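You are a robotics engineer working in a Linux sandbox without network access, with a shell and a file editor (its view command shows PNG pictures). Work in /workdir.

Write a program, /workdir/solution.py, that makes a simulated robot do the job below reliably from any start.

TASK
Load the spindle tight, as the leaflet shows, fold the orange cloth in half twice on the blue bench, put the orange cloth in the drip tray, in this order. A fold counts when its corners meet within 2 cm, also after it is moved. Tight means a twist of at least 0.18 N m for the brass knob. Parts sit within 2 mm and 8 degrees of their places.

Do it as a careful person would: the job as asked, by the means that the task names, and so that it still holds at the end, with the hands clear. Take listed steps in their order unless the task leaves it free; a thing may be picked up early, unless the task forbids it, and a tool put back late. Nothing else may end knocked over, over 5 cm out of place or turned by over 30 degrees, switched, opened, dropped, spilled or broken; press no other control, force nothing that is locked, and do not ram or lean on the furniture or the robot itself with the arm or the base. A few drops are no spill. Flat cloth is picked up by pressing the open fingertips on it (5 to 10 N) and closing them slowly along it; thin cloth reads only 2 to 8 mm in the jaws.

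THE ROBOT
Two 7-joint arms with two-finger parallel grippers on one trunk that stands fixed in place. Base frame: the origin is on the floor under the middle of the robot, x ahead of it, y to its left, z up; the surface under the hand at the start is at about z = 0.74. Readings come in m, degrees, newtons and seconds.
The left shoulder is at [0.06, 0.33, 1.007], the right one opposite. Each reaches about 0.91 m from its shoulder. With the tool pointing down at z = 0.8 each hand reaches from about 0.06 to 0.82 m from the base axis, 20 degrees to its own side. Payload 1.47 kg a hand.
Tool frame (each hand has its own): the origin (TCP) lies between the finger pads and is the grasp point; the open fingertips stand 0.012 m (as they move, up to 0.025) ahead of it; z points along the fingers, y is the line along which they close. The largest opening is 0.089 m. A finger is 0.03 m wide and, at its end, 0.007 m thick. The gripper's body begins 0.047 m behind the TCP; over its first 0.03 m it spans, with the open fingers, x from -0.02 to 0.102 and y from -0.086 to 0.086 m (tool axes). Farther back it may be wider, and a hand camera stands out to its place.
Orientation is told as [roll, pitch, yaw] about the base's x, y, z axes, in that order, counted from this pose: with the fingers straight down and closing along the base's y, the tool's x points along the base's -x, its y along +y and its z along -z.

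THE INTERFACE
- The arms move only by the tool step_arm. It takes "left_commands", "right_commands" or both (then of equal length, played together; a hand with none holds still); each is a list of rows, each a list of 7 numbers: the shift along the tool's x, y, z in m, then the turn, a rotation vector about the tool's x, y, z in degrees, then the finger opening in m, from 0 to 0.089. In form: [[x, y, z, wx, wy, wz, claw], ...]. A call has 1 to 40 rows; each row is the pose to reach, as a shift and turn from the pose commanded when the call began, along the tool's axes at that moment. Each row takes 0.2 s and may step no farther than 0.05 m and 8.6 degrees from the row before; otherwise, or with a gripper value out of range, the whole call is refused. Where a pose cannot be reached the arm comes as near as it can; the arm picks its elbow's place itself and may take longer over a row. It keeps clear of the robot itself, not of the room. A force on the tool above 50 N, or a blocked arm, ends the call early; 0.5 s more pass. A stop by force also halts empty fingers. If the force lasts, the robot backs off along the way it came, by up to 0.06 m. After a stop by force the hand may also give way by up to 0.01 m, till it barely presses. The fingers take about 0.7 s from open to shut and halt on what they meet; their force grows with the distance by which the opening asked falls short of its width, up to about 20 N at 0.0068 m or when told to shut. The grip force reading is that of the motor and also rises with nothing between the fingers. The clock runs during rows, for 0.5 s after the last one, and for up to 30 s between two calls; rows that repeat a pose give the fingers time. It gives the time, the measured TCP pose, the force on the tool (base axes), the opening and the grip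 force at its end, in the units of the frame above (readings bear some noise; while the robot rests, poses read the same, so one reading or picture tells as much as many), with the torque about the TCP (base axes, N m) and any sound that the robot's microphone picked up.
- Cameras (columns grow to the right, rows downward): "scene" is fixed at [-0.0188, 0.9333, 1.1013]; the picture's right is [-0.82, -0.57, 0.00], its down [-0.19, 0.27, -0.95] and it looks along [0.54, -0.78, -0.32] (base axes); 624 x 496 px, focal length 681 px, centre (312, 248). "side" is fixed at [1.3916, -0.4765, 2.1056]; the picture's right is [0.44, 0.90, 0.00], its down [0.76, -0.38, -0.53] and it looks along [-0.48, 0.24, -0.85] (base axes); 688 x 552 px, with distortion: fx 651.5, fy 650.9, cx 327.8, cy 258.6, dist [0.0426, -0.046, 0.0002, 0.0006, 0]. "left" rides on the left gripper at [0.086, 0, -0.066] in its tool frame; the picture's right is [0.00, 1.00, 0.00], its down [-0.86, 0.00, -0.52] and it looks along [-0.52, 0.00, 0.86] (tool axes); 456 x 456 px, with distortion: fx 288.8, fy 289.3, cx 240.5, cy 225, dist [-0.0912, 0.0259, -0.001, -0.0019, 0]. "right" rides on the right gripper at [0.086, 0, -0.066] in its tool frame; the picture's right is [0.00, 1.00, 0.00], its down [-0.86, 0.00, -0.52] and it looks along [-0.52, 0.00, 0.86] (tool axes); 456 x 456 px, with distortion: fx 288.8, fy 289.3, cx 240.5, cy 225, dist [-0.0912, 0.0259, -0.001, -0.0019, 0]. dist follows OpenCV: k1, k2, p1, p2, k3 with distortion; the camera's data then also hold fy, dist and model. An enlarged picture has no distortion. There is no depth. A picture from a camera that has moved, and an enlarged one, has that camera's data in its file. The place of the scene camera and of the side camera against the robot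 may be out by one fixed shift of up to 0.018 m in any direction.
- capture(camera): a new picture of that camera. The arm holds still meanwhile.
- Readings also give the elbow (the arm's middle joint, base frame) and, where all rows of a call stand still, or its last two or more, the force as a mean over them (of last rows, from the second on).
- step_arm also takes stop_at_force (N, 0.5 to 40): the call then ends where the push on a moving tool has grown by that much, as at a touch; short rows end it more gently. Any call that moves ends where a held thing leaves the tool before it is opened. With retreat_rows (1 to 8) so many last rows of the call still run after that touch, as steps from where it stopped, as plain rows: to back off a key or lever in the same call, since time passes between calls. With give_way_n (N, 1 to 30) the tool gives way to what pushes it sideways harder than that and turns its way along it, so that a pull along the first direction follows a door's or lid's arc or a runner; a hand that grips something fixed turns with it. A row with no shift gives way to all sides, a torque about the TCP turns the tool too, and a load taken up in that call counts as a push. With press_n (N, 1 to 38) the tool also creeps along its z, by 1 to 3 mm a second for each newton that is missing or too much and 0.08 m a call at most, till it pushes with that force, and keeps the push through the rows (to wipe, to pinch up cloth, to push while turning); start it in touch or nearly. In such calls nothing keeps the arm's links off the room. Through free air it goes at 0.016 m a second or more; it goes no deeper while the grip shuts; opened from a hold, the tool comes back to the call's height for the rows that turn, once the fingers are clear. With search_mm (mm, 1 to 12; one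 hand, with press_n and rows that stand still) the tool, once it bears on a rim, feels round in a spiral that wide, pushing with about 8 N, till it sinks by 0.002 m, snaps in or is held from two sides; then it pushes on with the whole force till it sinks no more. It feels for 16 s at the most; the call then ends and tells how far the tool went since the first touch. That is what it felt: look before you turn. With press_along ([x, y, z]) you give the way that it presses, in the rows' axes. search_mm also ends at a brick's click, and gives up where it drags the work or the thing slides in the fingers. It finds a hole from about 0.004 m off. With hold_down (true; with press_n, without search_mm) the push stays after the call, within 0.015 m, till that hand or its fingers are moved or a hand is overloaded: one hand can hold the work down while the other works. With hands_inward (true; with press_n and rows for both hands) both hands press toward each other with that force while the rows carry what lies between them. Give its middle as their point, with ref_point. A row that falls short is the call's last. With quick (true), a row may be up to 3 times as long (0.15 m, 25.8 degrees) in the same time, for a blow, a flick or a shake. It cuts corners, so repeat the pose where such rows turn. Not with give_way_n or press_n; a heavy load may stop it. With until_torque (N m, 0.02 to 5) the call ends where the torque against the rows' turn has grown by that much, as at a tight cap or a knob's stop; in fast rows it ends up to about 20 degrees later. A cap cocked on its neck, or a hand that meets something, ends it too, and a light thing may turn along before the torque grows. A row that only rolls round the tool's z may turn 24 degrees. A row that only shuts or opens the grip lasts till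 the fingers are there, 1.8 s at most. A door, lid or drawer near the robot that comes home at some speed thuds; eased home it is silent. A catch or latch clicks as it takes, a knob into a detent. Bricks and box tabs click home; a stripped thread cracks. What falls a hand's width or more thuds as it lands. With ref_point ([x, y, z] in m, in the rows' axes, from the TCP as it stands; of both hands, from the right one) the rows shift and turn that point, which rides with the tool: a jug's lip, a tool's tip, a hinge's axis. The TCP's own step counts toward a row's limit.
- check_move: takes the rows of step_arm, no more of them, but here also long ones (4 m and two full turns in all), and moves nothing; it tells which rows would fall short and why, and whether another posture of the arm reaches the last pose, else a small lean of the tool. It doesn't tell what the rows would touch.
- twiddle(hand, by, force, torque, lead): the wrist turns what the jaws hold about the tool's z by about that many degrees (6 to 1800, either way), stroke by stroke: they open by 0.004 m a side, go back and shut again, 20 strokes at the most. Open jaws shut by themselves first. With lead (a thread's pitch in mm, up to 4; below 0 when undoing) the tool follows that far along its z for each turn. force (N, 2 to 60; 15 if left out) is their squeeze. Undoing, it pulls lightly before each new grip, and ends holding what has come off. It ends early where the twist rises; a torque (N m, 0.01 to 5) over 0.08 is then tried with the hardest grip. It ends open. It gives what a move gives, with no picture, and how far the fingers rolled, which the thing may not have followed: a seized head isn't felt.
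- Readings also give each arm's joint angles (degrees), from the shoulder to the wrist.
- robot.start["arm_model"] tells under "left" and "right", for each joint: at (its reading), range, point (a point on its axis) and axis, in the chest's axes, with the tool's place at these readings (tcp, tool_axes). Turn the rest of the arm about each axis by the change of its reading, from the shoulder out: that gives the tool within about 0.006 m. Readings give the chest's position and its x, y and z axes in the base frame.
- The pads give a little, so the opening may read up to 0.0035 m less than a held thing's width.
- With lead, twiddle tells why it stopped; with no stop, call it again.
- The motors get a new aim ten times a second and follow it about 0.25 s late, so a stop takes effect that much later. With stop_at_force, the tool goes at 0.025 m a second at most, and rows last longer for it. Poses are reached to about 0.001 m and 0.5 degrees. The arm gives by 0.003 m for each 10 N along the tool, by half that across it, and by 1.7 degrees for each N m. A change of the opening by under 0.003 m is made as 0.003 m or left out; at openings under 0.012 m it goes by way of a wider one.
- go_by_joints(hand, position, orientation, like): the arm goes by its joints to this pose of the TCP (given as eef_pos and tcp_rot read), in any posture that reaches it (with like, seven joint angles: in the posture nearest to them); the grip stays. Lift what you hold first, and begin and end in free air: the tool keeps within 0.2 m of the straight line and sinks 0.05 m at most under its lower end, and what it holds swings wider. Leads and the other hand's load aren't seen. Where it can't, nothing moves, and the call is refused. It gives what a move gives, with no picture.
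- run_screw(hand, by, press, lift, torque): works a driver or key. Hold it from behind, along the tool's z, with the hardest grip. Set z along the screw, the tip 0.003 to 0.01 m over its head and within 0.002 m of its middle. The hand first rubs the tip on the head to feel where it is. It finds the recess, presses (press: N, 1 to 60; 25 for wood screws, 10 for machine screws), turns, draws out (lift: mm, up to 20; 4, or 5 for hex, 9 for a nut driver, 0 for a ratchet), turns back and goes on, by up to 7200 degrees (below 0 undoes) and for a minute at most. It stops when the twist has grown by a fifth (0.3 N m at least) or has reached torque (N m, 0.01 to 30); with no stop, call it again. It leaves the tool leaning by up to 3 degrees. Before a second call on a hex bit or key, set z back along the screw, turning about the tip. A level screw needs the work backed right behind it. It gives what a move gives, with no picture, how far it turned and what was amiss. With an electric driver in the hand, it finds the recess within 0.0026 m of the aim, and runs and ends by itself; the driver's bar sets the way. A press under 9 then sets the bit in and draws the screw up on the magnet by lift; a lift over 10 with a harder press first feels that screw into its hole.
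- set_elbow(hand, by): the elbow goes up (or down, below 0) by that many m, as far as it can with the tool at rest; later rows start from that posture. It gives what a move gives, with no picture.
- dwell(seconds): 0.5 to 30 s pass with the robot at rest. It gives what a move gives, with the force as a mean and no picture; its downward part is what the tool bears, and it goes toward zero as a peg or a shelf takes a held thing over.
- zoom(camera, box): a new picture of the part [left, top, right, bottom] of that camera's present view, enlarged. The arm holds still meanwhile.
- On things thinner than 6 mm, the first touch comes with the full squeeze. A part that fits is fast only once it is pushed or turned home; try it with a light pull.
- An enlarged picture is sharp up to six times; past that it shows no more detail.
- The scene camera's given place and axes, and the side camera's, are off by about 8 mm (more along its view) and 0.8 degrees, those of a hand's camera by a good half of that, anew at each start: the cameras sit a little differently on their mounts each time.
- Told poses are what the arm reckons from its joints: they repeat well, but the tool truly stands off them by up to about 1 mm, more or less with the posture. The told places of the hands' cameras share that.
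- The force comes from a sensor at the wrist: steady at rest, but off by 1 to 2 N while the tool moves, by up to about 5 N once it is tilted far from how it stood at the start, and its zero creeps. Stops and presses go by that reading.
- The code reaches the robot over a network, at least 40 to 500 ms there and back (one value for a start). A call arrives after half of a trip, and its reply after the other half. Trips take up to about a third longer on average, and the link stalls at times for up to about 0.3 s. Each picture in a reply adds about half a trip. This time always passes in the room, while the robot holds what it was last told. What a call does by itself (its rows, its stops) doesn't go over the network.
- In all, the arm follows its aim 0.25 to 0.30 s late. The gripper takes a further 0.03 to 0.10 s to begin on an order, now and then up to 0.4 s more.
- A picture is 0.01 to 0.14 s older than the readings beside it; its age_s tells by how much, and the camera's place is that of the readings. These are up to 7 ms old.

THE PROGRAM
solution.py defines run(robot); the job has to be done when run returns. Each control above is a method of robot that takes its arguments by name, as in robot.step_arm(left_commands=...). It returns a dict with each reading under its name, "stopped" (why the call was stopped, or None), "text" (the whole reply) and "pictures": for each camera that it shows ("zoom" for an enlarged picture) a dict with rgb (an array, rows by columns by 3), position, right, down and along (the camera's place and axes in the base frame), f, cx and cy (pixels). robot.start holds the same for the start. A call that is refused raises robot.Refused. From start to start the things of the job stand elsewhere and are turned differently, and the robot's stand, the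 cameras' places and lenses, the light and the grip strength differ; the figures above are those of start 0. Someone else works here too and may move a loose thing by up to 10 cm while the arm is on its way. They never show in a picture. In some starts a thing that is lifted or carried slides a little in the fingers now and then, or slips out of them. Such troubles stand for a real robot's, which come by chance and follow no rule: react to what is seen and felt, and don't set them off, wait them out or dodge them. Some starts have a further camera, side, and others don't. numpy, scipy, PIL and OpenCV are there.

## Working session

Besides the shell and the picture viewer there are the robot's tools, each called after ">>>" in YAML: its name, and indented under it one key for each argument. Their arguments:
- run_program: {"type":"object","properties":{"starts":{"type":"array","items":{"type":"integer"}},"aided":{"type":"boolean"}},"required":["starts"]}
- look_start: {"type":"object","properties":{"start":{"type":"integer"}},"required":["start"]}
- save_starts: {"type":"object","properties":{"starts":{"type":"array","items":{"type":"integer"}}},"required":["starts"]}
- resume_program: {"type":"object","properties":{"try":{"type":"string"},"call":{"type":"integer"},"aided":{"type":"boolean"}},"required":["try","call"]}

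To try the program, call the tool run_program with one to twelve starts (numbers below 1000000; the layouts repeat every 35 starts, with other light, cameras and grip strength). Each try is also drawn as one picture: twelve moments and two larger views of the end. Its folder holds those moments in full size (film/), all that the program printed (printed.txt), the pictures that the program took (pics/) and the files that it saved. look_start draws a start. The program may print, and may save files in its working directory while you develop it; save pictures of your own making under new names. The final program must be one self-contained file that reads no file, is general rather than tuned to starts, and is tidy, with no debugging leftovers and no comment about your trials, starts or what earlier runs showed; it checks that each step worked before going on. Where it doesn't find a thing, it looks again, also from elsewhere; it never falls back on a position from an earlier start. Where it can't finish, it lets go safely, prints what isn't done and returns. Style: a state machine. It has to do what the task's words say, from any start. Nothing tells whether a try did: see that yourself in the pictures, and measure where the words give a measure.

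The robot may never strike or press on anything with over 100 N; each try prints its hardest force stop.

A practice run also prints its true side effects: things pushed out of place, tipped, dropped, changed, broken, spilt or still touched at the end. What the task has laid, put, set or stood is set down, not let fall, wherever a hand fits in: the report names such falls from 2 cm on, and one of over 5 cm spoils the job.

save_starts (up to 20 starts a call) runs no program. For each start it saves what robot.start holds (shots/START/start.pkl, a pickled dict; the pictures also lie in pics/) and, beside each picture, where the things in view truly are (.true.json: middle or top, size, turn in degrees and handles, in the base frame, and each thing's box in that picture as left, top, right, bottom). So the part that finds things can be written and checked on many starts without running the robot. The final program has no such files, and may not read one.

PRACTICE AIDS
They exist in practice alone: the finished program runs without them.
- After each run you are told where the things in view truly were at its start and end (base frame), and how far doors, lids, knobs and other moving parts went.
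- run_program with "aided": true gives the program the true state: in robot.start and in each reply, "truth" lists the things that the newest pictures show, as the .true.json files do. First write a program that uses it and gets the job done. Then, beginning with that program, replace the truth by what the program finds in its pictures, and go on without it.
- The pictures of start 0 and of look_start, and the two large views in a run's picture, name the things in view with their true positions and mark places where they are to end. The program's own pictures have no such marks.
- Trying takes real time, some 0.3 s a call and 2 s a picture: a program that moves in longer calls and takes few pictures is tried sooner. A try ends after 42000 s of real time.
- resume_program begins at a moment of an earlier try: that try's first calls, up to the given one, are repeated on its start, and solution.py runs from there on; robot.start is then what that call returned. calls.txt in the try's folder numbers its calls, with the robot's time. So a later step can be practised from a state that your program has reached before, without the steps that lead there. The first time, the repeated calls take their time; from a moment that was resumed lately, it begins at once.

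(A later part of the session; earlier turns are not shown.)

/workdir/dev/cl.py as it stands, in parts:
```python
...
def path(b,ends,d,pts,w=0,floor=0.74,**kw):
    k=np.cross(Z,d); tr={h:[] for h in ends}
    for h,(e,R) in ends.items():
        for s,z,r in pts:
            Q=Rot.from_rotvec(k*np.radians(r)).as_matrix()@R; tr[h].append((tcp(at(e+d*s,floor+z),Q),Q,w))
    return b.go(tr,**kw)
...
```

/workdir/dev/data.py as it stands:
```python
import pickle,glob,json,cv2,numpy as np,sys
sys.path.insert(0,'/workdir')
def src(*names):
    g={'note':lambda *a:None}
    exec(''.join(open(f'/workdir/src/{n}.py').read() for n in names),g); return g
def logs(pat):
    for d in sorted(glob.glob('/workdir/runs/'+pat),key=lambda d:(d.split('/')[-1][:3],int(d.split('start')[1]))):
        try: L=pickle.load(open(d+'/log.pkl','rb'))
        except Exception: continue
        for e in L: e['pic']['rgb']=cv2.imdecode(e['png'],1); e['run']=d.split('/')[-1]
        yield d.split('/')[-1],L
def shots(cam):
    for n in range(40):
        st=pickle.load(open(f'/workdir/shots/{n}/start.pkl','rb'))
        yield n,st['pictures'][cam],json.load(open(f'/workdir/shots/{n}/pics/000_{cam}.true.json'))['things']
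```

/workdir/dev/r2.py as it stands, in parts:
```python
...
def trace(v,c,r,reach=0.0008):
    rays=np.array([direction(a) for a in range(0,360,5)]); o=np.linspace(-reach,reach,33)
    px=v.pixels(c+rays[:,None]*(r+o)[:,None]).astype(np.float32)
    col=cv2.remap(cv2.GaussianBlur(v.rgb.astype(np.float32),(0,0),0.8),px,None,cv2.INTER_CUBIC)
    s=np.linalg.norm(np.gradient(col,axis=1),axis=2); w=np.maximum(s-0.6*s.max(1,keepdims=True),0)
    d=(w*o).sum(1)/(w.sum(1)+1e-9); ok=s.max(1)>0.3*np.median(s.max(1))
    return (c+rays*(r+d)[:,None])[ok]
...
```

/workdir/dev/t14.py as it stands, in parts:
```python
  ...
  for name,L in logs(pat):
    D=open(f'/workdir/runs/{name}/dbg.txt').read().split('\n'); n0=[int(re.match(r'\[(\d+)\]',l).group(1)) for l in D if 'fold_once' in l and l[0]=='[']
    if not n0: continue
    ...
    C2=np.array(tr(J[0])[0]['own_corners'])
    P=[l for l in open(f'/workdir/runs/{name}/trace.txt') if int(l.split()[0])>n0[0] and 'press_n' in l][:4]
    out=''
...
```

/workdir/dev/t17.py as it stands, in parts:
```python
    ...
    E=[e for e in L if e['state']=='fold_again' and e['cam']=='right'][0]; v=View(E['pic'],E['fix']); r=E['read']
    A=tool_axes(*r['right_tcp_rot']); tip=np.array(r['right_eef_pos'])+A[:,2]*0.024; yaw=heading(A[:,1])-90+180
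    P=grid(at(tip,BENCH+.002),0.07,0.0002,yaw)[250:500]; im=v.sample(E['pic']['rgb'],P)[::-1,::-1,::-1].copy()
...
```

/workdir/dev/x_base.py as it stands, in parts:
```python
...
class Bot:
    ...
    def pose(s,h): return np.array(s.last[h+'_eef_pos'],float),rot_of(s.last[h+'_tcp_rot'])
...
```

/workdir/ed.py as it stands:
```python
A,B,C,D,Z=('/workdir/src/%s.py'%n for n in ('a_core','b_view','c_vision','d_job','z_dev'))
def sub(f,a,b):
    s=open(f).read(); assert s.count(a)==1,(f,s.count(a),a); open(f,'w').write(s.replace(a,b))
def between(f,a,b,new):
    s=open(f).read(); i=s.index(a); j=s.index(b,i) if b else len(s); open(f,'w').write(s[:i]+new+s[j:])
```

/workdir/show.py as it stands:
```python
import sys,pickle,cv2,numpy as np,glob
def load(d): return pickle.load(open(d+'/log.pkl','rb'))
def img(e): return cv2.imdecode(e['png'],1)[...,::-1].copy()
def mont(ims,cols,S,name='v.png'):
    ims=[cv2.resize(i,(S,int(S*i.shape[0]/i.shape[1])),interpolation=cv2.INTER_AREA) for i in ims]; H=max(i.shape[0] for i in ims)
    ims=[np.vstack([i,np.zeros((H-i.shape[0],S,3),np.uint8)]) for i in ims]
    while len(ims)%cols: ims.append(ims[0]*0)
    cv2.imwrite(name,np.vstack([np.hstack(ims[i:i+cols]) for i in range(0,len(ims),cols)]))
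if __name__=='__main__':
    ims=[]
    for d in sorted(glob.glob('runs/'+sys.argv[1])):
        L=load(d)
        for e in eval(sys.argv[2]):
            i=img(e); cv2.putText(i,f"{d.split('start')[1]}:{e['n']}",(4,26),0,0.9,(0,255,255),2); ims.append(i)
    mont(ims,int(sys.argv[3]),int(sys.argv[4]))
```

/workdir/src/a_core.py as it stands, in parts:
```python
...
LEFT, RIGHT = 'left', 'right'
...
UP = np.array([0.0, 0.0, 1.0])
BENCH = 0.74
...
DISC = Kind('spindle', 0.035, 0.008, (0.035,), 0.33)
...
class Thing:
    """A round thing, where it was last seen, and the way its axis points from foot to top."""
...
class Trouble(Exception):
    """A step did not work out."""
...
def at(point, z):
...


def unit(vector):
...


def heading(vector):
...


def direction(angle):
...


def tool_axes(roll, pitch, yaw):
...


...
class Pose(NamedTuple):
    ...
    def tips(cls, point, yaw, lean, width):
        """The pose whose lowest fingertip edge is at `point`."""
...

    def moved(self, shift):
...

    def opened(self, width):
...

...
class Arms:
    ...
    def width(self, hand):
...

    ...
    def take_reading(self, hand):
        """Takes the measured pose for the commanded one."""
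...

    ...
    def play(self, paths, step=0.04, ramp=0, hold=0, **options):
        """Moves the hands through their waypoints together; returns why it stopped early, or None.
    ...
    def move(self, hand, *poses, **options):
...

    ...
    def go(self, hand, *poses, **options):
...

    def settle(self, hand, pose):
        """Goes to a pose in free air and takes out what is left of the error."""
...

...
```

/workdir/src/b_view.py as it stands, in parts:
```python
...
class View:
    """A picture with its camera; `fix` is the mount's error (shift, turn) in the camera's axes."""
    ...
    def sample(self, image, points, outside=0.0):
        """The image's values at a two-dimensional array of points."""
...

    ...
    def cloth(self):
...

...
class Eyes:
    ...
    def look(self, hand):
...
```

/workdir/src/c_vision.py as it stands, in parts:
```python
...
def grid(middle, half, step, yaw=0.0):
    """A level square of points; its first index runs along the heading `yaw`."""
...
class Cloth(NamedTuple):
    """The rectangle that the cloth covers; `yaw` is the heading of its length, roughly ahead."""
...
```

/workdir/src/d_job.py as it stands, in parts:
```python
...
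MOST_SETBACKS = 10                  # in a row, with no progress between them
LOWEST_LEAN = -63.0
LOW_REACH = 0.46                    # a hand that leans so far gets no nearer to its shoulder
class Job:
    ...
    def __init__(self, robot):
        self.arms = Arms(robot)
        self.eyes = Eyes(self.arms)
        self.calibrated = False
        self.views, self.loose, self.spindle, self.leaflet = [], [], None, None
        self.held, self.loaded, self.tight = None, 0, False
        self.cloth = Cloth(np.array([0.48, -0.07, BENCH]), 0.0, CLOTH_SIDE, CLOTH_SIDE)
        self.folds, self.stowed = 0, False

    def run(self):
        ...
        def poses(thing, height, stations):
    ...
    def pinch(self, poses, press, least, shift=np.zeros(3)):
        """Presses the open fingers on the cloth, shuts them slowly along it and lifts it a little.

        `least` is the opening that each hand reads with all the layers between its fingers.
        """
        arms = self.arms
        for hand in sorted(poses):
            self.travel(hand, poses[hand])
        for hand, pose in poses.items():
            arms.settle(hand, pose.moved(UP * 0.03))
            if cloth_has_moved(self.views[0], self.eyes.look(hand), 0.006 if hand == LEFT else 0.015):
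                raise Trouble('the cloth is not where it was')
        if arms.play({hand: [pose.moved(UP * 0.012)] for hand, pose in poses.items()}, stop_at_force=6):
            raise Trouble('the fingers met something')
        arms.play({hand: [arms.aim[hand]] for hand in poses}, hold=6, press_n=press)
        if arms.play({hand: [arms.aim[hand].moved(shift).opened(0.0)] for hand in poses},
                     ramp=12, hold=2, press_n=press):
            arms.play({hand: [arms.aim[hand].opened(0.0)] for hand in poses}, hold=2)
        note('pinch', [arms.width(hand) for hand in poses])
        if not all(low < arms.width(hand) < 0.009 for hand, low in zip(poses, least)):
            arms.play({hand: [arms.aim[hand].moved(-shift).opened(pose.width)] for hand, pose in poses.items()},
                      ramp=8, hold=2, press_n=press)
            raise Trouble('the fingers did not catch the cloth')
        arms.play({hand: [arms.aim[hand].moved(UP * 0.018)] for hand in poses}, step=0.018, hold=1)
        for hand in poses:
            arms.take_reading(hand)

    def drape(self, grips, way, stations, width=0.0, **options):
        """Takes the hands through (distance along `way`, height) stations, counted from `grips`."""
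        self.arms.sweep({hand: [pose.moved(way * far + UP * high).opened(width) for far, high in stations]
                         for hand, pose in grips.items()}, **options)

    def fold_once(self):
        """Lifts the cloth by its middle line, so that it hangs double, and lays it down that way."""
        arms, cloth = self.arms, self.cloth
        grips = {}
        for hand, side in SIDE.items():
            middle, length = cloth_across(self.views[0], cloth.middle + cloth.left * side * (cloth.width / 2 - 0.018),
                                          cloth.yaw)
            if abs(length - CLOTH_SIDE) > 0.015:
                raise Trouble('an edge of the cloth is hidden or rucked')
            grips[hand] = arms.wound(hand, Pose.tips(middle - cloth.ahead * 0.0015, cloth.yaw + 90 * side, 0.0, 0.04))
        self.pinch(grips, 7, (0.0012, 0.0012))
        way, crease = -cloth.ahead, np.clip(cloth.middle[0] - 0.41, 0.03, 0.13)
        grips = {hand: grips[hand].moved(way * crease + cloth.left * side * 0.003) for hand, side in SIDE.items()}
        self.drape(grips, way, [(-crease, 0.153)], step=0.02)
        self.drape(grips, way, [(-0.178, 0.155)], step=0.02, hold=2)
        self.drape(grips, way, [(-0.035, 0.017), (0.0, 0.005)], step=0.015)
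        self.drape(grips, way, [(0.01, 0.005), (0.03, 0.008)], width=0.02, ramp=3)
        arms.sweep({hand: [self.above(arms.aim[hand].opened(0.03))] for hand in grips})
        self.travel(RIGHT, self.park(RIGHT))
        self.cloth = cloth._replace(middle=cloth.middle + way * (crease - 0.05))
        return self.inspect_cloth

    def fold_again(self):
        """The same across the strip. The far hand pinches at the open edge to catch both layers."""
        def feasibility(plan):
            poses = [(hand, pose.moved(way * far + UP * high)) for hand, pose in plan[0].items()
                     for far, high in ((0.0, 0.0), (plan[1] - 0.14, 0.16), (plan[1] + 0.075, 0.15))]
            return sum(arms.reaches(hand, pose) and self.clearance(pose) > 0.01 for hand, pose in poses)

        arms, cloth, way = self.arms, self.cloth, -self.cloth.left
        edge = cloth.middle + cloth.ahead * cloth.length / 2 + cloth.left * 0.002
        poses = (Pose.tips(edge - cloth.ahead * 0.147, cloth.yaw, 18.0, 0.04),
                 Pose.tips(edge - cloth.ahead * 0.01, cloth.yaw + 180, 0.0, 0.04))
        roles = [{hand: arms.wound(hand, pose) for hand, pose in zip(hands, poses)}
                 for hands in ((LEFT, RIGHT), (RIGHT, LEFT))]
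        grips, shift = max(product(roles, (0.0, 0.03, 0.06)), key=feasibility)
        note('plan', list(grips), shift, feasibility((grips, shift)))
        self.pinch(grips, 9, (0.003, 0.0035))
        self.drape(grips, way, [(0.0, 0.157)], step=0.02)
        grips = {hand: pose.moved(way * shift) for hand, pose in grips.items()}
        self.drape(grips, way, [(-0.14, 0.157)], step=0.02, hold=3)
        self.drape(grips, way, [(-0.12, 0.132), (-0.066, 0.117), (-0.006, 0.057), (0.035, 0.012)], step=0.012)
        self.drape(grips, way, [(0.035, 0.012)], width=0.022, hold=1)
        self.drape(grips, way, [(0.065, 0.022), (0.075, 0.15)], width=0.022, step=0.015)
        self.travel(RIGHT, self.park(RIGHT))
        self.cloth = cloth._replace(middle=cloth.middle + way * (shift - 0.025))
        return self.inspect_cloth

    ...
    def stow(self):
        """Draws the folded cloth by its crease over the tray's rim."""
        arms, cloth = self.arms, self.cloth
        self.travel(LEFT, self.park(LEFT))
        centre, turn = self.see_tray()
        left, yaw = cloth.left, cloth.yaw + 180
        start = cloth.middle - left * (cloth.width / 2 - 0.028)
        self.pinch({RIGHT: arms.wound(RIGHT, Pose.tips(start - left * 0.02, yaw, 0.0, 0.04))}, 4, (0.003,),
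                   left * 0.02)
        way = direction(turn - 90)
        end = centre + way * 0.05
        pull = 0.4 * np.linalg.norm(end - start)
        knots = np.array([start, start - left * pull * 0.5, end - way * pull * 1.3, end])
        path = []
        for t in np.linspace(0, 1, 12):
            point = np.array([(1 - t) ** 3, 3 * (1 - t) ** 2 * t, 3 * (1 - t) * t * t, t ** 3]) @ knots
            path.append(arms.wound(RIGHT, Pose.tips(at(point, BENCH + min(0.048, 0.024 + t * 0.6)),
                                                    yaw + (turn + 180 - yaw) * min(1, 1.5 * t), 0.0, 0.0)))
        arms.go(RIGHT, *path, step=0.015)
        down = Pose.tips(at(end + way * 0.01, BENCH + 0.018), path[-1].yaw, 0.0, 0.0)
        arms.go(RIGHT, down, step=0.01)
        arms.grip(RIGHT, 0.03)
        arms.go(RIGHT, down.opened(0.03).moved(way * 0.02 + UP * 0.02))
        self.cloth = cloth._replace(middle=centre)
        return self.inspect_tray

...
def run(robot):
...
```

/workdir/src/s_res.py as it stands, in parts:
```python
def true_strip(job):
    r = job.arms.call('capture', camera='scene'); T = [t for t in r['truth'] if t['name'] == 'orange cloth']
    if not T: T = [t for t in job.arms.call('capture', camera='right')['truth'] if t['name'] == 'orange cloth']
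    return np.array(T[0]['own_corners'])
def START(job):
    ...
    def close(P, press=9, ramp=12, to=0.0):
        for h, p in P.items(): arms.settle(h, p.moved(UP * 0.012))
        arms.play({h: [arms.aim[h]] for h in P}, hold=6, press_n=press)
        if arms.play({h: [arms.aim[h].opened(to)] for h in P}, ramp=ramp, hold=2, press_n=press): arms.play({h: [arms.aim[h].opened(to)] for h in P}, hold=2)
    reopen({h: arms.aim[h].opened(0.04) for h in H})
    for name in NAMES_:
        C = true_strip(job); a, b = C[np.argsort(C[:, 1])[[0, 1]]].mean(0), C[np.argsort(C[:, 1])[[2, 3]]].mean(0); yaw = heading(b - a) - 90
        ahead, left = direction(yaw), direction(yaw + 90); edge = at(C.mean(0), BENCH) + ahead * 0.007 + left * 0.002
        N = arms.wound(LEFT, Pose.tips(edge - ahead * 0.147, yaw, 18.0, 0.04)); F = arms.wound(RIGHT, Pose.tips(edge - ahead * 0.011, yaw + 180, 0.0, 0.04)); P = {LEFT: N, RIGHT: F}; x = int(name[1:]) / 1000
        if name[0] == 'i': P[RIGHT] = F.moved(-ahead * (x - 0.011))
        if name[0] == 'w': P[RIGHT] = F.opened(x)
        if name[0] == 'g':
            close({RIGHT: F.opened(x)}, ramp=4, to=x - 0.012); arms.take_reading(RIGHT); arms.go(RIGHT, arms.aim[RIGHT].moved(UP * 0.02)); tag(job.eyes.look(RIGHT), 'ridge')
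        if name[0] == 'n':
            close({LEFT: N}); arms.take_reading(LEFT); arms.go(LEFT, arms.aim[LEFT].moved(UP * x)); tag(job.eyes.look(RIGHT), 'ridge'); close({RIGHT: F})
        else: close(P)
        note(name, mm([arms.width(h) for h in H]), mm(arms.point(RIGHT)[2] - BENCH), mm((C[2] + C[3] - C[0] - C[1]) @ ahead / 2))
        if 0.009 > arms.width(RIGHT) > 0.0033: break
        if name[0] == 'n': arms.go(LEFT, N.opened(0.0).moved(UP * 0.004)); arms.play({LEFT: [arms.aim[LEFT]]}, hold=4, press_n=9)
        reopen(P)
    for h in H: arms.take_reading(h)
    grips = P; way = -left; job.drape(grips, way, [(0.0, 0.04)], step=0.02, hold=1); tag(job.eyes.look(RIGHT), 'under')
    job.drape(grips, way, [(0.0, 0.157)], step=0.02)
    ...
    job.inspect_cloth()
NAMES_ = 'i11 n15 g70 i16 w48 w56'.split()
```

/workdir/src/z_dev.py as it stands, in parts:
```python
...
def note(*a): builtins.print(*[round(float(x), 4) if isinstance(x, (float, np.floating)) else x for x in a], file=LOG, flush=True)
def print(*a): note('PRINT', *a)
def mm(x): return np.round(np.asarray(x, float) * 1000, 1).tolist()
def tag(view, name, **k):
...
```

View /workdir/v.png

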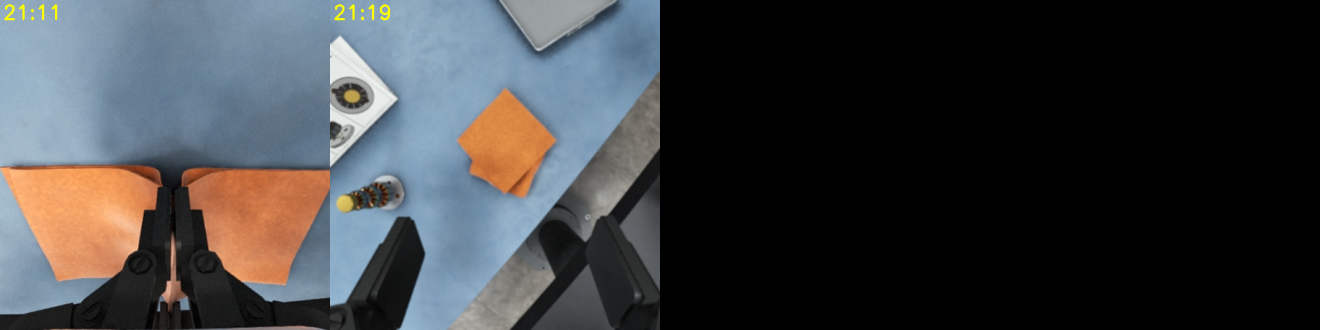

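```bash
cd /workdir && cat > dev/t18.py <<'E'
from t1 import *
for pat in sys.argv[1:]:
  for name,L in logs(pat):
    for e in [e for e in L if e.get('tag') in ('under','under2')]:
        v=View(e['pic'],e['fix']); r=e['read']; h=e['cam']
        A=tool_axes(*r[h+'_tcp_rot']); tip=np.array(r[h+'_eef_pos'])+A[:,2]*0.024; yaw=heading(A[:,1])-90+180
        P=grid(at(tip,BENCH+.002),0.07,0.001,yaw); m=v.sample(v.cloth,P)>0.5
        edge=np.array([ (np.nonzero(c)[0].max()-70) if c.any() else -70 for c in m.T])
        print(name[1:].replace('start',''),f"h{(tip[2]-BENCH)*1000:.0f} w{r[h+'_gripper_width']*1000:.1f}",edge[[0,20,35,45,52,58,82,88,95,105,120,140]])
E
python3 dev/t18.py '04[2-5]*'
```

```text
42_0 h15 w6.0 [  2   3   3   4   3 -70   3   4   5   7   7   6]
42_0 h16 w6.5 [  3   4   4   3   2 -70   4   5   6   7   6   6]
42_0 h16 w6.7 [  5   5   5   5   4 -70   3   4   5   6   7   6]
42_0 h16 w4.8 [ 14  12  10   8   6 -70   9  10  11  12  14  16]
42_0 h36 w4.8 [ 14  12   8   3  -1 -70   3   7  10  13  15  18]
42_4 h17 w3.2 [ 14  13  12  10   8 -70 -70   8   8  12  14  15]
42_4 h16 w3.2 [  9   9   8   7 -70 -70 -70   6   6  11  13  14]
42_4 h17 w3.2 [ 14  13  11   9   8 -70 -70   8   8  12  14  14]
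42_4 h16 w4.3 [ 19  16  15  14  11 -70  12  14  15  15  18  20]
42_4 h36 w4.3 [ 21  18  15  11   8 -70   5  11  14  17  19  21]
42_21 h16 w5.6 [  8   9   9   9   8   6 -70   6   6   7  10   9]
42_21 h17 w5.6 [ 10  10   9   8   7   5 -70   5   6   7   9   8]
42_21 h16 w5.6 [  9   9   9   8   7 -70 -70   8   9  10  10  10]
42_21 h16 w4.8 [ 20  17  15  13  11  10 -70  12  14  16  17  19]
42_21 h36 w4.8 [ 22  19  14   9   5   1 -70   7  10  15  19  22]
42_27 h15 w5.3 [  0   1   1   0  -1  -3 -70   0   1   2   2   0]
42_27 h15 w5.5 [  0   0   0   0  -1  -2 -70  -2  -1   0   1   1]
42_27 h16 w5.5 [ -1  -1  -1  -1  -2  -3 -70  -2  -1   1   2   1]
42_27 h16 w5.5 [  9   7   5   4   2   0 -70   2   4   6   7  10]
42_27 h36 w5.5 [ 11   9   5   0  -5 -10 -70  -4   1   6  10  13]
43_21 h17 w2.4 [ 10  10  11  11  11   7 -70  11  11  11  12  11]
43_21 h37 w2.4 [ 10  11  11  11  11   8 -70  10  11  11  11  10]
44_21 h29 w10.0 [43 40 36 33 31 28 24 26 27 28 30 30]
45_21 h35 w2.4 [  5   6   6   7   7   7 -70  -4   9   9   9   9]
```

```bash
cd /workdir && cat > dev/t19.py <<'E'
import sys,re,glob
for pat in sys.argv[1:]:
  for d in sorted(glob.glob('/workdir/runs/'+pat)):
    try: D=open(d+'/dbg.txt').read().split('\n'); T=open(d+'/trace.txt').read().split('\n')[:-1]
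    except Exception: continue
    n0=[int(re.match(r'\[(\d+)\]',l).group(1)) for l in D if 'fold_again' in l and l[0]=='['][-1:] or ([0] if '045' in d or '043' in d else [])
    if not n0: continue
    W={'l':[],'r':[]}
    for l in T:
        if int(l.split()[0])>n0[0] and len(W[l.split()[3]])<5:
            w=float(re.search(r'\] (-?[0-9.]+) -?[0-9.]+ \[',l).group(1))
            if w<0.012: W[l.split()[3]].append(round(w*1000,1))
    k=max([i for i,l in enumerate(D) if 'fold_again' in l and l[0]=='[']+[0]); far=[re.search(r'far (\d+)',l).group(1) for l in D[k:] if re.search(r'far (\d+)',l)]
    print(d.split('/')[-1][1:].replace('start',''),*W['l'][:4],'|',*W['r'][:4],'far',*far[:1],*far[-1:])
E
python3 dev/t19.py '03[6-9]*' '04[0235]*'; grep " r " runs/045_start21/trace.txt | sed -n 4,9p | cut -c1-130
```

```text
36_0 4.1 4.1 4.1 4.1 | 4.3 2.4 2.4 2.4 far 89 90
36_13 | far
36_3 3.6 3.6 3.6 3.6 | 5.2 5.2 5.2 5.2 far 15 15
36_4 3.6 3.6 3.6 3.6 | 5.2 5.2 5.2 5.2 far 14 9
36_5 3.4 3.4 3.4 3.4 | 6.1 6.1 6.1 6.1 far 16 10
36_6 4.0 4.0 4.0 4.0 | 5.3 4.8 4.8 5.3 far 15 9
38_0 4.1 3.6 3.6 3.6 | 6.5 6.5 6.5 6.7 far 17 21
38_1 | 2.9 far 69 69
38_10 4.0 3.6 3.6 3.6 | 6.0 6.0 6.0 6.0 far 16 11
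38_13 | far
38_15 0.0 | 0.0 4.7 4.7 4.7 far 19 13
38_16 3.6 3.6 3.6 3.6 | 3.9 3.9 3.9 3.9 far 17 9
38_21 | far
38_25 | 3.3 3.3 3.3 3.3 far 56 56
38_29 4.1 3.7 3.7 3.7 | 5.9 5.9 5.9 5.9 far 14 9
38_33 3.6 3.6 3.6 3.6 | 5.5 5.5 5.5 5.5 far 14 10
38_4 3.6 3.6 3.6 3.6 | 5.6 5.6 5.6 5.6 far 14 27
38_5 4.6 4.6 4.6 4.6 | 5.7 5.7 5.7 5.7 far 13 8
39_13 5.3 5.3 5.3 5.6 | 5.0 5.0 5.0 5.3 far 12 8
39_21 4.8 4.3 4.3 5.3 | 3.2 3.2 3.2 3.2 far 23 10
39_3 4.0 3.6 3.6 3.6 | 5.6 5.6 5.6 5.6 far 13 10
40_0 4.8 4.3 4.3 4.3 | 6.5 6.0 6.0 6.0 far 48 50
40_16 4.8 4.8 4.8 4.8 | 5.3 5.3 5.3 5.3 far 13 11
40_21 4.3 4.3 4.3 4.3 | 4.3 2.4 2.4 2.4 far 20 14
40_27 4.1 3.6 3.6 3.6 | 5.3 5.3 5.3 5.3 far 13 10
40_30 4.0 3.5 3.5 3.5 | 5.3 5.3 5.3 5.3 far 14 9
42_0 4.3 4.1 4.1 4.1 | 4.8 4.8 4.8 4.8 far 14 23
42_21 4.8 4.3 4.3 4.3 | 4.8 4.8 4.8 4.8 far 15 11
42_27 4.1 4.1 4.1 4.1 | 5.5 5.5 5.5 5.5 far 13 9
42_4 4.0 4.0 4.0 4.0 | 4.9 4.3 4.3 4.3 far 31 22
43_21 3.6 3.6 3.6 3.6 | 2.4 2.4 2.4 2.4 far
45_21 3.6 3.6 3.6 3.6 | 4.0 2.4 2.4 2.4 far 76 76
7 604.5 step_arm r 2  [0.5293, -0.1877, 0.777] [0.1, -0.1, 175.1] [-0.8, 0.6, 0.2] 0.0396 0.0 [-11, 24, 28, 123, -19, 37, 35] 
8 606.8 step_arm r 7 {'press_n': 9} [0.5303, -0.1872, 0.7664] [0.0, 0.2, 175.1] [-2.3, -0.3, 9.3] 0.04 0.9 [-10, 26, 27, 123, -20,
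9 615.6 step_arm r 14 {'press_n': 9} [0.5306, -0.1875, 0.7673] [-0.3, 0.2, 175.0] [-1.1, -0.5, 9.0] 0.004 5.0 [-11, 26, 28, 123, -
10 617.1 step_arm r 3  [0.526, -0.1875, 0.799] [0.0, -0.5, 175.0] [-2.0, 0.5, 0.1] 0.0024 27.7 [-12, 21, 30, 123, -16, 40, 33] 
12 619.9 step_arm r 6  [0.5265, -0.1878, 0.9159] [0.0, -0.5, 175.0] [-2.5, 0.6, 0.2] 0.0024 28.4 [-15, 8, 33, 117, -5, 56, 26] 
13 623.0 step_arm r 11  [0.5394, -0.0482, 0.9158] [0.0, -0.5, 175.0] [-2.7, 0.5, 0.2] 0.0024 28.2 [0, 23, 35, 100, -14, 62, 45] 
```

```bash
cd /workdir && python3 - <<'E'
s=open('src/s_res.py').read()
s=s.replace("        if arms.play({h: [arms.aim[h].opened(to)] for h in P}, ramp=ramp, hold=2, press_n=press): arms.play({h: [arms.aim[h].opened(to)] for h in P}, hold=2)","        arms.play({h: [arms.aim[h].opened(to)] for h in P}, ramp=ramp, hold=2, press_n=press); arms.play({h: [arms.aim[h].opened(to)] for h in P}, hold=3)")
s=s.replace("0.0033","0.003").replace("'i11 n15 g70 i16 w48 w56'","'i11 n15 i16 g70 w48 w56'")
open('src/s_res.py','w').write(s)
E
./bld a_core b_view c_vision d_job z_dev s_res
```

```text
(no output)
```

>>> resume_program:
  try: "040_start21"
  call: 254
  aided: true

```text
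start 21: the program ran to its end; ended at 699 s after 46 calls; force stops 0; side effects: none; picture: runs/046_start21/film.png
truly, at the start (base frame, m): dipping spindle middle [0.578, 0.078, 0.795], turned -85.0 degrees; white spacer middle [0.424, 0.077, 0.747], turned -66.0 degrees; large stator middle [0.587, 0.183, 0.75], turned -30.0 degrees; white spacer middle [0.549, 0.334, 0.747], turned 18.0 degrees; medium stator middle [0.496, 0.217, 0.748], turned -167.0 degrees; white spacer middle [0.561, 0.242, 0.747], turned 39.0 degrees; small stator middle [0.384, 0.285, 0.747], turned -23.0 degrees; brass knob middle [0.391, 0.225, 0.751], turned -39.0 degrees; orange cloth middle [0.48, -0.182, 0.741], its own corners [[0.338, -0.031, 0.741], [0.325, -0.319, 0.741], [0.623, -0.333, 0.741], [0.632, -0.049, 0.741]], 100% lying open; blue bench top [0.65, -0.15, 0.74], turned -90.0 degrees; drip tray top [0.6, -0.472, 0.744], turned -106.0 degrees; leaflet middle [0.809, 0.112, 0.873], turned -97.0 degrees
truly, at the end (base frame, m): dipping spindle middle [0.582, 0.078, 0.795], turned -86.0 degrees; large stator middle [0.582, 0.078, 0.772], turned -31.0 degrees; white spacer middle [0.582, 0.078, 0.82], turned 16.0 degrees; medium stator middle [0.582, 0.078, 0.804], turned -168.0 degrees; white spacer middle [0.582, 0.078, 0.789], turned 37.0 degrees; small stator middle [0.582, 0.079, 0.834], turned -26.0 degrees; brass knob middle [0.582, 0.078, 0.853], turned -100.0 degrees; orange cloth middle [0.478, -0.182, 0.742], its own corners [[0.553, -0.045, 0.741], [0.548, -0.319, 0.741], [0.549, -0.317, 0.742], [0.551, -0.055, 0.743]], 50% lying open; blue bench top [0.65, -0.15, 0.74], turned -90.0 degrees; drip tray top [0.6, -0.472, 0.744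], turned -106.0 degrees; drip tray middle [0.6, -0.472, 0.75], turned -106.0 degrees; leaflet middle [0.809, 0.112, 0.873], turned -97.0 degrees
```

```bash
cd /workdir; cat runs/046_start21/dbg.txt | cut -c1-190; python3 show.py '046_*' '[e for e in L if e.get("tag")]' 4 330
```

```text
  ! 9 stopped in row 11 (right hand): the held thing left the tool; the commanded pose is now the measured one
i11 [3.2, 2.4] 27.7 0.8
n15 [4.8, 2.4] 27.4 -0.3
i16 [3.6, 2.4] 27.5 0.1
  ! 46 stopped in row 1 (right hand): the held thing left the tool; the commanded pose is now the measured one
=4, to=x - 0.012); arms.take_reading(RIGHT); arms.go(RIGHT, arms.aim[RIGHT].moved(UP * 0.02)); tag(job.eyes.look(RIGHT), 'ridge')
  File "solution.py", line 287, in go
    self.sweep({hand: poses}, **options)
  File "solution.py", line 279, in sweep
    raise Trouble(stopped)
<run_path>.Trouble: stopped in row 1 (right hand): the held thing left the tool; the commanded pose is now the measured one
seats [] spot errs [0.0, 0.0] time 699.2 pics 5
```

View /workdir/v.png

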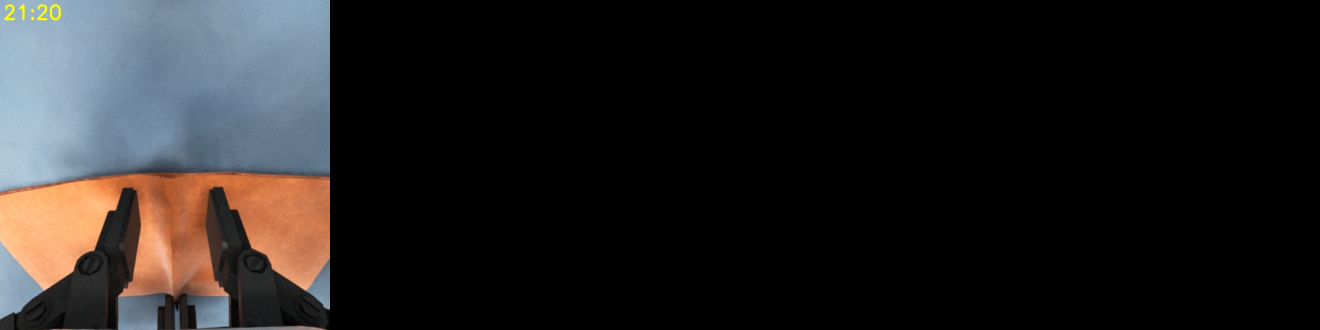

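```bash
cd /workdir && python3 - <<'E'
s=open('src/s_res.py').read()
s=s.replace("arms.take_reading(RIGHT); arms.go(RIGHT, arms.aim[RIGHT].moved(UP * 0.02)); tag","[(arms.take_reading(RIGHT), arms.move(RIGHT, arms.aim[RIGHT].moved(UP * 0.01))) for _ in range(2)]; tag")
s=s.replace("'i11 n15 i16 g70 w48 w56'","'g70 w47 w54 i5 w34'")
open('src/s_res.py','w').write(s)
E
./bld a_core b_view c_vision d_job z_dev s_res
```

```text
(no output)
```

>>> resume_program:
  try: "040_start21"
  call: 254
  aided: true

```text
start 21: the program ran to its end; ended at 654 s after 28 calls; force stops 0; side effects: none; picture: runs/047_start21/film.png
truly, at the start (base frame, m): dipping spindle middle [0.578, 0.078, 0.795], turned -85.0 degrees; white spacer middle [0.424, 0.077, 0.747], turned -66.0 degrees; large stator middle [0.587, 0.183, 0.75], turned -30.0 degrees; white spacer middle [0.549, 0.334, 0.747], turned 18.0 degrees; medium stator middle [0.496, 0.217, 0.748], turned -167.0 degrees; white spacer middle [0.561, 0.242, 0.747], turned 39.0 degrees; small stator middle [0.384, 0.285, 0.747], turned -23.0 degrees; brass knob middle [0.391, 0.225, 0.751], turned -39.0 degrees; orange cloth middle [0.48, -0.182, 0.741], its own corners [[0.338, -0.031, 0.741], [0.325, -0.319, 0.741], [0.623, -0.333, 0.741], [0.632, -0.049, 0.741]], 100% lying open; blue bench top [0.65, -0.15, 0.74], turned -90.0 degrees; drip tray top [0.6, -0.472, 0.744], turned -106.0 degrees; leaflet middle [0.809, 0.112, 0.873], turned -97.0 degrees
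truly, at the end (base frame, m): dipping spindle middle [0.582, 0.078, 0.795], turned -86.0 degrees; large stator middle [0.582, 0.078, 0.772], turned -31.0 degrees; white spacer middle [0.582, 0.078, 0.82], turned 16.0 degrees; medium stator middle [0.582, 0.078, 0.804], turned -168.0 degrees; white spacer middle [0.582, 0.078, 0.789], turned 37.0 degrees; small stator middle [0.582, 0.079, 0.834], turned -26.0 degrees; brass knob middle [0.582, 0.078, 0.853], turned -100.0 degrees; orange cloth middle [0.47, -0.163, 0.744], its own corners [[0.547, -0.093, 0.745], [0.539, -0.094, 0.743], [0.541, -0.105, 0.741], [0.554, -0.118, 0.746]], 28% lying open; blue bench top [0.65, -0.15, 0.74], turned -90.0 degrees; drip tray top [0.6, -0.472, 0.744], turned -106.0 degrees; drip tray middle [0.6, -0.472, 0.75], turned -106.0 degrees
```

```bash
cd /workdir; cat runs/047_start21/dbg.txt | cut -c1-190; python3 show.py '047_*' '[e for e in L if e.get("tag")]' 3 330
```

```text
  ! 9 stopped in row 1 (right hand): the held thing left the tool; the commanded pose is now the measured one
g70 [3.6, 4.8] 27.3 0.8
[26] inspect_cloth 648.2
cloth [ 0.468 -0.163] yaw -6 size [157.8, 159.0] own [[71, 78], [63, 76], [66, 65], [81, 53]] near 19 far 28
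seats [] spot errs [0.0, 0.0] time 653.3 pics 4
```

View /workdir/v.png

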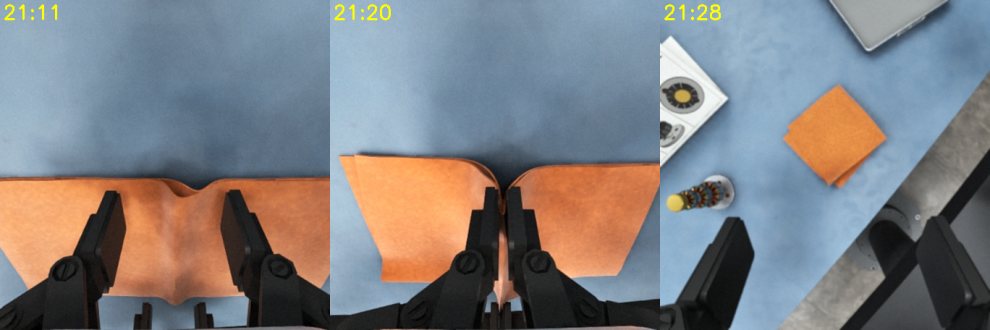

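```bash
cd /workdir && cat > dev/t20.py <<'E'
from t1 import *
import re
for pat in sys.argv[1:]:
  for name,L in logs(pat):
    T=open(f'/workdir/runs/{name}/trace.txt').read().split('\n')[:-1]; tr=lambda e:[t for t in e['truth'] or [] if t['name']=='orange cloth']
    P=[l for l in T if "'press_n': 9" in l or "'press_n': 6" in l]
    if not P: continue
    n0=int(P[0].split()[0]); I=[e for e in L if e['n']<n0 and tr(e)]
    if not I: continue
    C=np.array(tr(I[-1])[0]['own_corners']); left=unit(at(C[0]+C[3]-C[1]-C[2],0)); A=np.array([direction(heading(left)-90),left])
    W=[float(re.search(r'\] (-?[0-9.]+) -?[0-9.]+ \[',l).group(1))*1000 for l in P if int(l.split()[0])==n0+1]
    far=[re.search(r'far (\d+)',l).group(1) for l in open(f'/workdir/runs/{name}/dbg.txt') if re.search(r'far (\d\d?)$',l)]
    print(name[1:].replace('start',''),'L',(A@(C[3]-C[0])*1000).round(),'R',(A@(C[2]-C[1])*1000).round(),W,*far[:1],*far[-1:])
E
python3 dev/t20.py '03[6-9]*' '04[0-2]*'
```

```text
37_0 L [ 1. -6.] R [3. 1.] [10.1]
37_2 L [-0. -7.] R [-1.  0.] [3.5]
37_6 L [-0. -6.] R [2. 1.] [6.7, 11.5]
37_7 L [ 0. -7.] R [-1.  0.] [4.2]
37_19 L [-1. -6.] R [0. 0.] [4.8, 2.8]
37_24 L [-0. -7.] R [-4. -2.] [3.6]
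37_28 L [-1. -6.] R [0. 0.] [10.3, 10.8]
38_0 L [ 1. -7.] R [ 0. -1.] [4.1000000000000005, 6.5] 17 21
38_1 L [-0. -7.] R [-3. -1.] [3.6, 5.2] 69 69
38_4 L [-0. -7.] R [3. 1.] [3.6, 5.6] 14 27
38_5 L [ 0. -6.] R [1. 1.] [4.6, 5.7] 13 8
38_10 L [ 0. -6.] R [ 1. -0.] [4.0, 6.0] 16 11
38_15 L [-0. -7.] R [0. 0.] [3.5, 4.5] 19 13
38_16 L [-0. -6.] R [1. 0.] [3.6, 3.9] 17 9
38_21 L [ 1. -7.] R [3. 1.] [4.3, 4.8]
38_25 L [ 0. -6.] R [1. 0.] [3.9, 5.7] 56 56
38_29 L [-0. -6.] R [2. 2.] [4.1000000000000005, 5.8999999999999995] 14 9
38_33 L [ 0. -6.] R [2. 1.] [3.6, 5.5] 14 10
40_0 L [-30.   9.] R [ 3. 15.] [3.6, 1.7] 48 50
40_16 L [ 2. -7.] R [2. 0.] [4.8, 5.3] 13 11
40_21 L [ 1. -7.] R [-3. -3.] [3.6, 2.4] 20 14
40_27 L [ 2. -7.] R [1. 0.] [4.1000000000000005, 5.3] 13 10
40_30 L [ 2. -7.] R [4. 1.] [4.0, 5.3] 14 9
41_0 L [ 1. -7.] R [2. 1.] [4.1000000000000005]
41_21 L [ 1. -7.] R [3. 1.] [4.3]
41_27 L [ 2. -7.] R [ 2. -0.] [6.5]
41_35 L [ 1. -7.] R [3. 1.] [5.3]
41_56 L [ 0. -7.] R [3. 1.] [4.4]
41_91 L [ 1. -6.] R [ 1. -1.] [3.9]
42_0 L [ 0. -7.] R [2. 0.] [4.3, 6.0] 14 23
42_4 L [-1. -6.] R [ 2. -0.] [3.6, 3.2] 31 22
42_21 L [ 1. -7.] R [2. 1.] [4.3, 5.6] 15 11
42_27 L [ 2. -6.] R [3. 1.] [3.6, 5.3] 13 9
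```

```bash
cd /workdir && python3 - <<'E'
s=open('src/s_res.py').read()
s=s.replace("        if name[0] == 'n':\n            close({LEFT","""        if name[0] == 'd':
            arms.settle(RIGHT, F.moved(UP * 0.012 - ahead * x)); tag(job.eyes.look(RIGHT), 'before'); arms.move(RIGHT, arms.aim[RIGHT], hold=6, press_n=9); arms.move(RIGHT, arms.aim[RIGHT].moved(ahead * x), ramp=4, hold=2, press_n=9)
            arms.move(RIGHT, F.moved(UP * 0.012), hold=2); tag(job.eyes.look(RIGHT), 'after'); C2 = true_strip(job); note('moved', mm((C2 - C) @ ahead)); P = {h: p.moved(ahead * ((C2 - C)[:2].mean(0) @ ahead)) for h, p in P.items()}
        if name[0] == 'n':
            close({LEFT""")
s=s.replace("'g70 w47 w54 i5 w34'","'d5 d7 i4 w34 w47'")
open('src/s_res.py','w').write(s)
E
./bld a_core b_view c_vision d_job z_dev s_res
```

```text
(no output)
```

>>> resume_program:
  try: "040_start21"
  call: 254
  aided: true

```text
start 21: the program ran to its end; ended at 656 s after 28 calls; force stops 0; side effects: none; picture: runs/048_start21/film.png
truly, at the start (base frame, m): dipping spindle middle [0.578, 0.078, 0.795], turned -85.0 degrees; white spacer middle [0.424, 0.077, 0.747], turned -66.0 degrees; large stator middle [0.587, 0.183, 0.75], turned -30.0 degrees; white spacer middle [0.549, 0.334, 0.747], turned 18.0 degrees; medium stator middle [0.496, 0.217, 0.748], turned -167.0 degrees; white spacer middle [0.561, 0.242, 0.747], turned 39.0 degrees; small stator middle [0.384, 0.285, 0.747], turned -23.0 degrees; brass knob middle [0.391, 0.225, 0.751], turned -39.0 degrees; orange cloth middle [0.48, -0.182, 0.741], its own corners [[0.338, -0.031, 0.741], [0.325, -0.319, 0.741], [0.623, -0.333, 0.741], [0.632, -0.049, 0.741]], 100% lying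 open; blue bench top [0.65, -0.15, 0.74], turned -90.0 degrees; drip tray top [0.6, -0.472, 0.744], turned -106.0 degrees; leaflet middle [0.809, 0.112, 0.873], turned -97.0 degrees
truly, at the end (base frame, m): dipping spindle middle [0.582, 0.078, 0.795], turned -86.0 degrees; large stator middle [0.582, 0.078, 0.772], turned -31.0 degrees; white spacer middle [0.582, 0.078, 0.82], turned 16.0 degrees; medium stator middle [0.582, 0.078, 0.804], turned -168.0 degrees; white spacer middle [0.582, 0.078, 0.789], turned 37.0 degrees; small stator middle [0.582, 0.079, 0.834], turned -26.0 degrees; brass knob middle [0.582, 0.078, 0.853], turned -100.0 degrees; orange cloth middle [0.453, -0.149, 0.746], its own corners [[0.473, -0.052, 0.741], [0.47, -0.099, 0.741], [0.537, -0.098, 0.741], [0.54, -0.094, 0.742]], 29% lying open; blue bench top [0.65, -0.15, 0.74], turned -90.0 degrees; drip tray top [0.6, -0.472, 0.744], turned -106.0 degrees; drip tray middle [0.6, -0.472, 0.75], turned -106.0 degrees
```

```bash
cd /workdir; cat runs/048_start21/dbg.txt | cut -c1-190; python3 show.py '048_*' '[e for e in L if e.get("tag")]' 4 330
```

```text
moved [4.1, 1.1, 1.1, 3.1]
d5 [4.0, 4.8] 27.4 0.8
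[26] inspect_cloth 649.6
cloth [ 0.456 -0.151] yaw 0 size [165.0, 169.5] own [[17, 99], [14, 52], [81, 53], [84, 57]] near 47 far 79
seats [] spot errs [0.0, 0.0] time 654.7 pics 6
```

View /workdir/v.png

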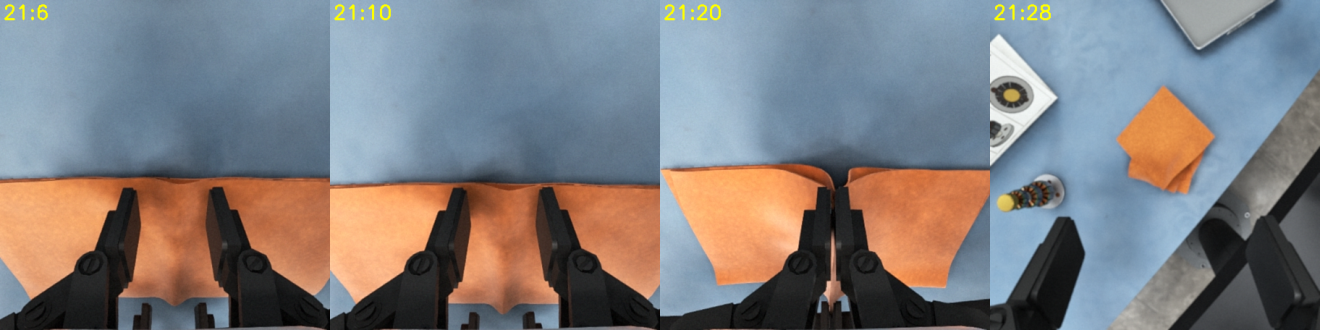

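```bash
cd /workdir && grep " r " runs/048_start21/trace.txt | sed -n 8,16p | cut -c1-125; echo; grep " r " runs/047_start21/trace.txt | sed -n 10,15p | cut -c1-125; python3 dev/t18.py '04[78]*'
```

```text
14 613.7 step_arm r 2  [0.5297, -0.1889, 0.7716] [0.0, 0.0, 175.1] [-0.7, 0.4, 0.0] 0.0396 0.1 [-11, 25, 28, 123, -20, 36, 36
15 615.0 step_arm r 2  [0.5318, -0.188, 0.7762] [0.0, 0.0, 175.1] [-0.7, 0.3, 0.1] 0.0396 0.0 [-11, 25, 28, 123, -19, 37, 35]
16 617.4 step_arm r 7 {'press_n': 9} [0.5329, -0.1872, 0.7665] [0.0, 0.3, 175.1] [-2.5, 0.0, 10.5] 0.04 1.2 [-10, 26, 27, 123
17 626.3 step_arm r 14 {'press_n': 9} [0.5337, -0.1877, 0.7674] [-0.1, 0.1, 175.1] [-1.5, -0.8, 9.3] 0.0048 3.8 [-10, 26, 27,
18 628.0 step_arm r 4  [0.5337, -0.1876, 0.7674] [-0.1, 0.1, 175.1] [-1.3, -0.9, 9.1] 0.0048 4.2 [-10, 26, 27, 122, -20, 36, 
19 629.5 step_arm r 3  [0.5288, -0.1879, 0.7995] [0.0, -0.2, 174.7] [-1.9, 0.6, 0.0] 0.0024 28.0 [-12, 21, 29, 123, -16, 40, 
21 632.2 step_arm r 6  [0.5295, -0.1884, 0.9159] [0.0, -0.3, 174.6] [-1.1, 0.0, 0.0] 0.0024 27.9 [-15, 8, 33, 117, -5, 56, 26
22 635.3 step_arm r 11  [0.5421, -0.0486, 0.9159] [-0.1, -0.2, 174.6] [-1.5, 0.1, 0.3] 0.0024 28.2 [1, 23, 34, 100, -14, 62, 
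23 640.7 step_arm r 22  [0.5257, -0.2235, 0.7715] [-0.1, -0.2, 174.6] [-0.6, 0.2, 0.6] 0.0024 27.8 [-15, 23, 28, 126, -18, 35

14 615.2 step_arm r 2  [0.5281, -0.1874, 0.7754] [0.1, 0.1, 175.2] [-0.5, 0.3, 0.4] 0.04 0.1 [-11, 24, 28, 124, -19, 36, 36] 
15 616.6 step_arm r 2  [0.5286, -0.1882, 0.7769] [-0.3, -0.2, 174.7] [-0.5, 0.3, 0.0] 0.04 0.1 [-11, 24, 28, 123, -18, 36, 35
16 618.9 step_arm r 7 {'press_n': 9} [0.5305, -0.1872, 0.7665] [-0.2, 0.0, 174.7] [-2.8, -0.3, 9.6] 0.0404 1.3 [-10, 26, 27, 
17 625.0 step_arm r 14 {'press_n': 9} [0.5309, -0.1871, 0.7673] [-0.1, 0.1, 174.8] [-1.2, -0.8, 8.7] 0.0048 21.3 [-10, 26, 27
18 626.8 step_arm r 4  [0.5309, -0.1871, 0.7673] [-0.1, 0.1, 174.8] [-1.2, -0.9, 8.7] 0.0048 21.4 [-10, 26, 27, 123, -20, 35,
19 628.3 step_arm r 3  [0.5256, -0.1881, 0.7985] [-0.1, -0.3, 174.8] [-2.3, 0.5, 0.1] 0.0048 21.1 [-12, 21, 30, 124, -16, 39,
47_21 h35 w4.8 [ 11  11  10   9   7   3 -70  10  14  16  17  17]
48_21 h36 w2.4 [  5   6   7   7   7   7 -70  -2  10  10   9   9]
```

```bash
cd /workdir && cat > /tmp/e2.py <<'E'
import sys; sys.path.insert(0,'/workdir')
from ed import *
between(D,"        arms.play({hand: [arms.aim[hand]] for hand in poses}, hold=6, press_n=press)","    def drape(",
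'''        arms.play({hand: [arms.aim[hand]] for hand in poses}, hold=6, press_n=press)
        shut = {hand: arms.aim[hand].moved(shift).opened(0.0) for hand in poses}
        if arms.play({hand: [shut[hand]] for hand in poses}, ramp=12, hold=2, press_n=press):
            arms.play({hand: [shut[hand]] for hand in poses}, hold=2)
        for _ in range(3):
            if not arms.play({hand: [shut[hand].moved(UP * 0.019)] for hand in poses}, step=0.02, hold=2):
                break
        for hand in poses:
            arms.take_reading(hand)
        note('pinch', [arms.width(hand) for hand in poses])
        if not all(least < arms.width(hand) < 0.009 for hand in poses):
            arms.play({hand: [shut[hand].moved(UP * 0.003)] for hand in poses}, step=0.01)
            arms.play({hand: [arms.aim[hand]] for hand in poses}, hold=3, press_n=press)
            arms.play({hand: [arms.aim[hand].moved(-shift).opened(pose.width)] for hand, pose in poses.items()},
                      ramp=8, hold=2, press_n=press)
            self.misses += 1
            raise Trouble('the fingers did not catch all the layers of the cloth')
        self.misses = 0

''')
sub(D,"`least` is the opening that each hand reads with all the layers between its fingers.","With all the layers between the fingers, the opening reads more than `least`.")
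sub(D,"self.pinch(grips, 7, (0.0012, 0.0012))","self.pinch(grips, 7, 0.0012)")
sub(D,"self.pinch(grips, 9, (0.003, 0.0035))","self.pinch(grips, 9, 0.003)")
sub(D,"4, (0.003,),\n                   left * 0.02)","4, 0.0038,\n                   left * 0.02)")
sub(D,"self.folds, self.stowed = 0, False","self.folds, self.misses, self.stowed = 0, 0, False")
sub(D,"Pose.tips(edge - cloth.ahead * 0.01, cloth.yaw + 180, 0.0, 0.04))","Pose.tips(edge - cloth.ahead * 0.011, cloth.yaw + 180, 0.0, BITES[self.misses % len(BITES)]))")
sub(D,"LOWEST_LEAN = -63.0","BITES = (0.04, 0.047, 0.054, 0.061)  # openings to try in turn on the loose edges of two layers\nLOWEST_LEAN = -63.0")
sub(D,"self.drape(grips, way, [(0.065, 0.022), (0.075, 0.15)], width=0.022, step=0.015)","self.drape(grips, way, [(0.065, 0.022), (0.065, 0.13)], width=0.022, step=0.015, hold=1)")
E
python3 /tmp/e2.py; grep -n "fix " runs/040_start21/dbg.txt; cat > src/s_res.py <<'E'
def START(job):
    arms = job.arms; job.tight = job.calibrated = True; job.loaded = 7; job.folds = 1; H = (LEFT, RIGHT)
    job.eyes.fix[LEFT] = np.array(FIX_); job.spindle = Thing(DISC, [0.582, 0.078]); job.cloth = Cloth(np.array([0.462, -0.185, BENCH]), -7.0, 0.1495, 0.3)
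    for h in H: arms.aim[h] = arms.aim[h].opened(0.0)
    arms.play({h: [arms.aim[h].opened(0.04)] for h in H}, ramp=8, hold=2, press_n=9); job.misses = 1
    job.wake = job.recover; job.run()
E
python3 - <<'E' >> src/s_res.py
import pickle; L=pickle.load(open('/workdir/runs/040_start21/log.pkl','rb')); print('FIX_ =',[e for e in L if e['cam']=='left'][-1]['fix'].tolist())
E
./bld a_core b_view c_vision d_job z_dev s_res
```

```text
7:fix [-0.3, -5.4, 7.3] [-0.36  0.    0.07]
```

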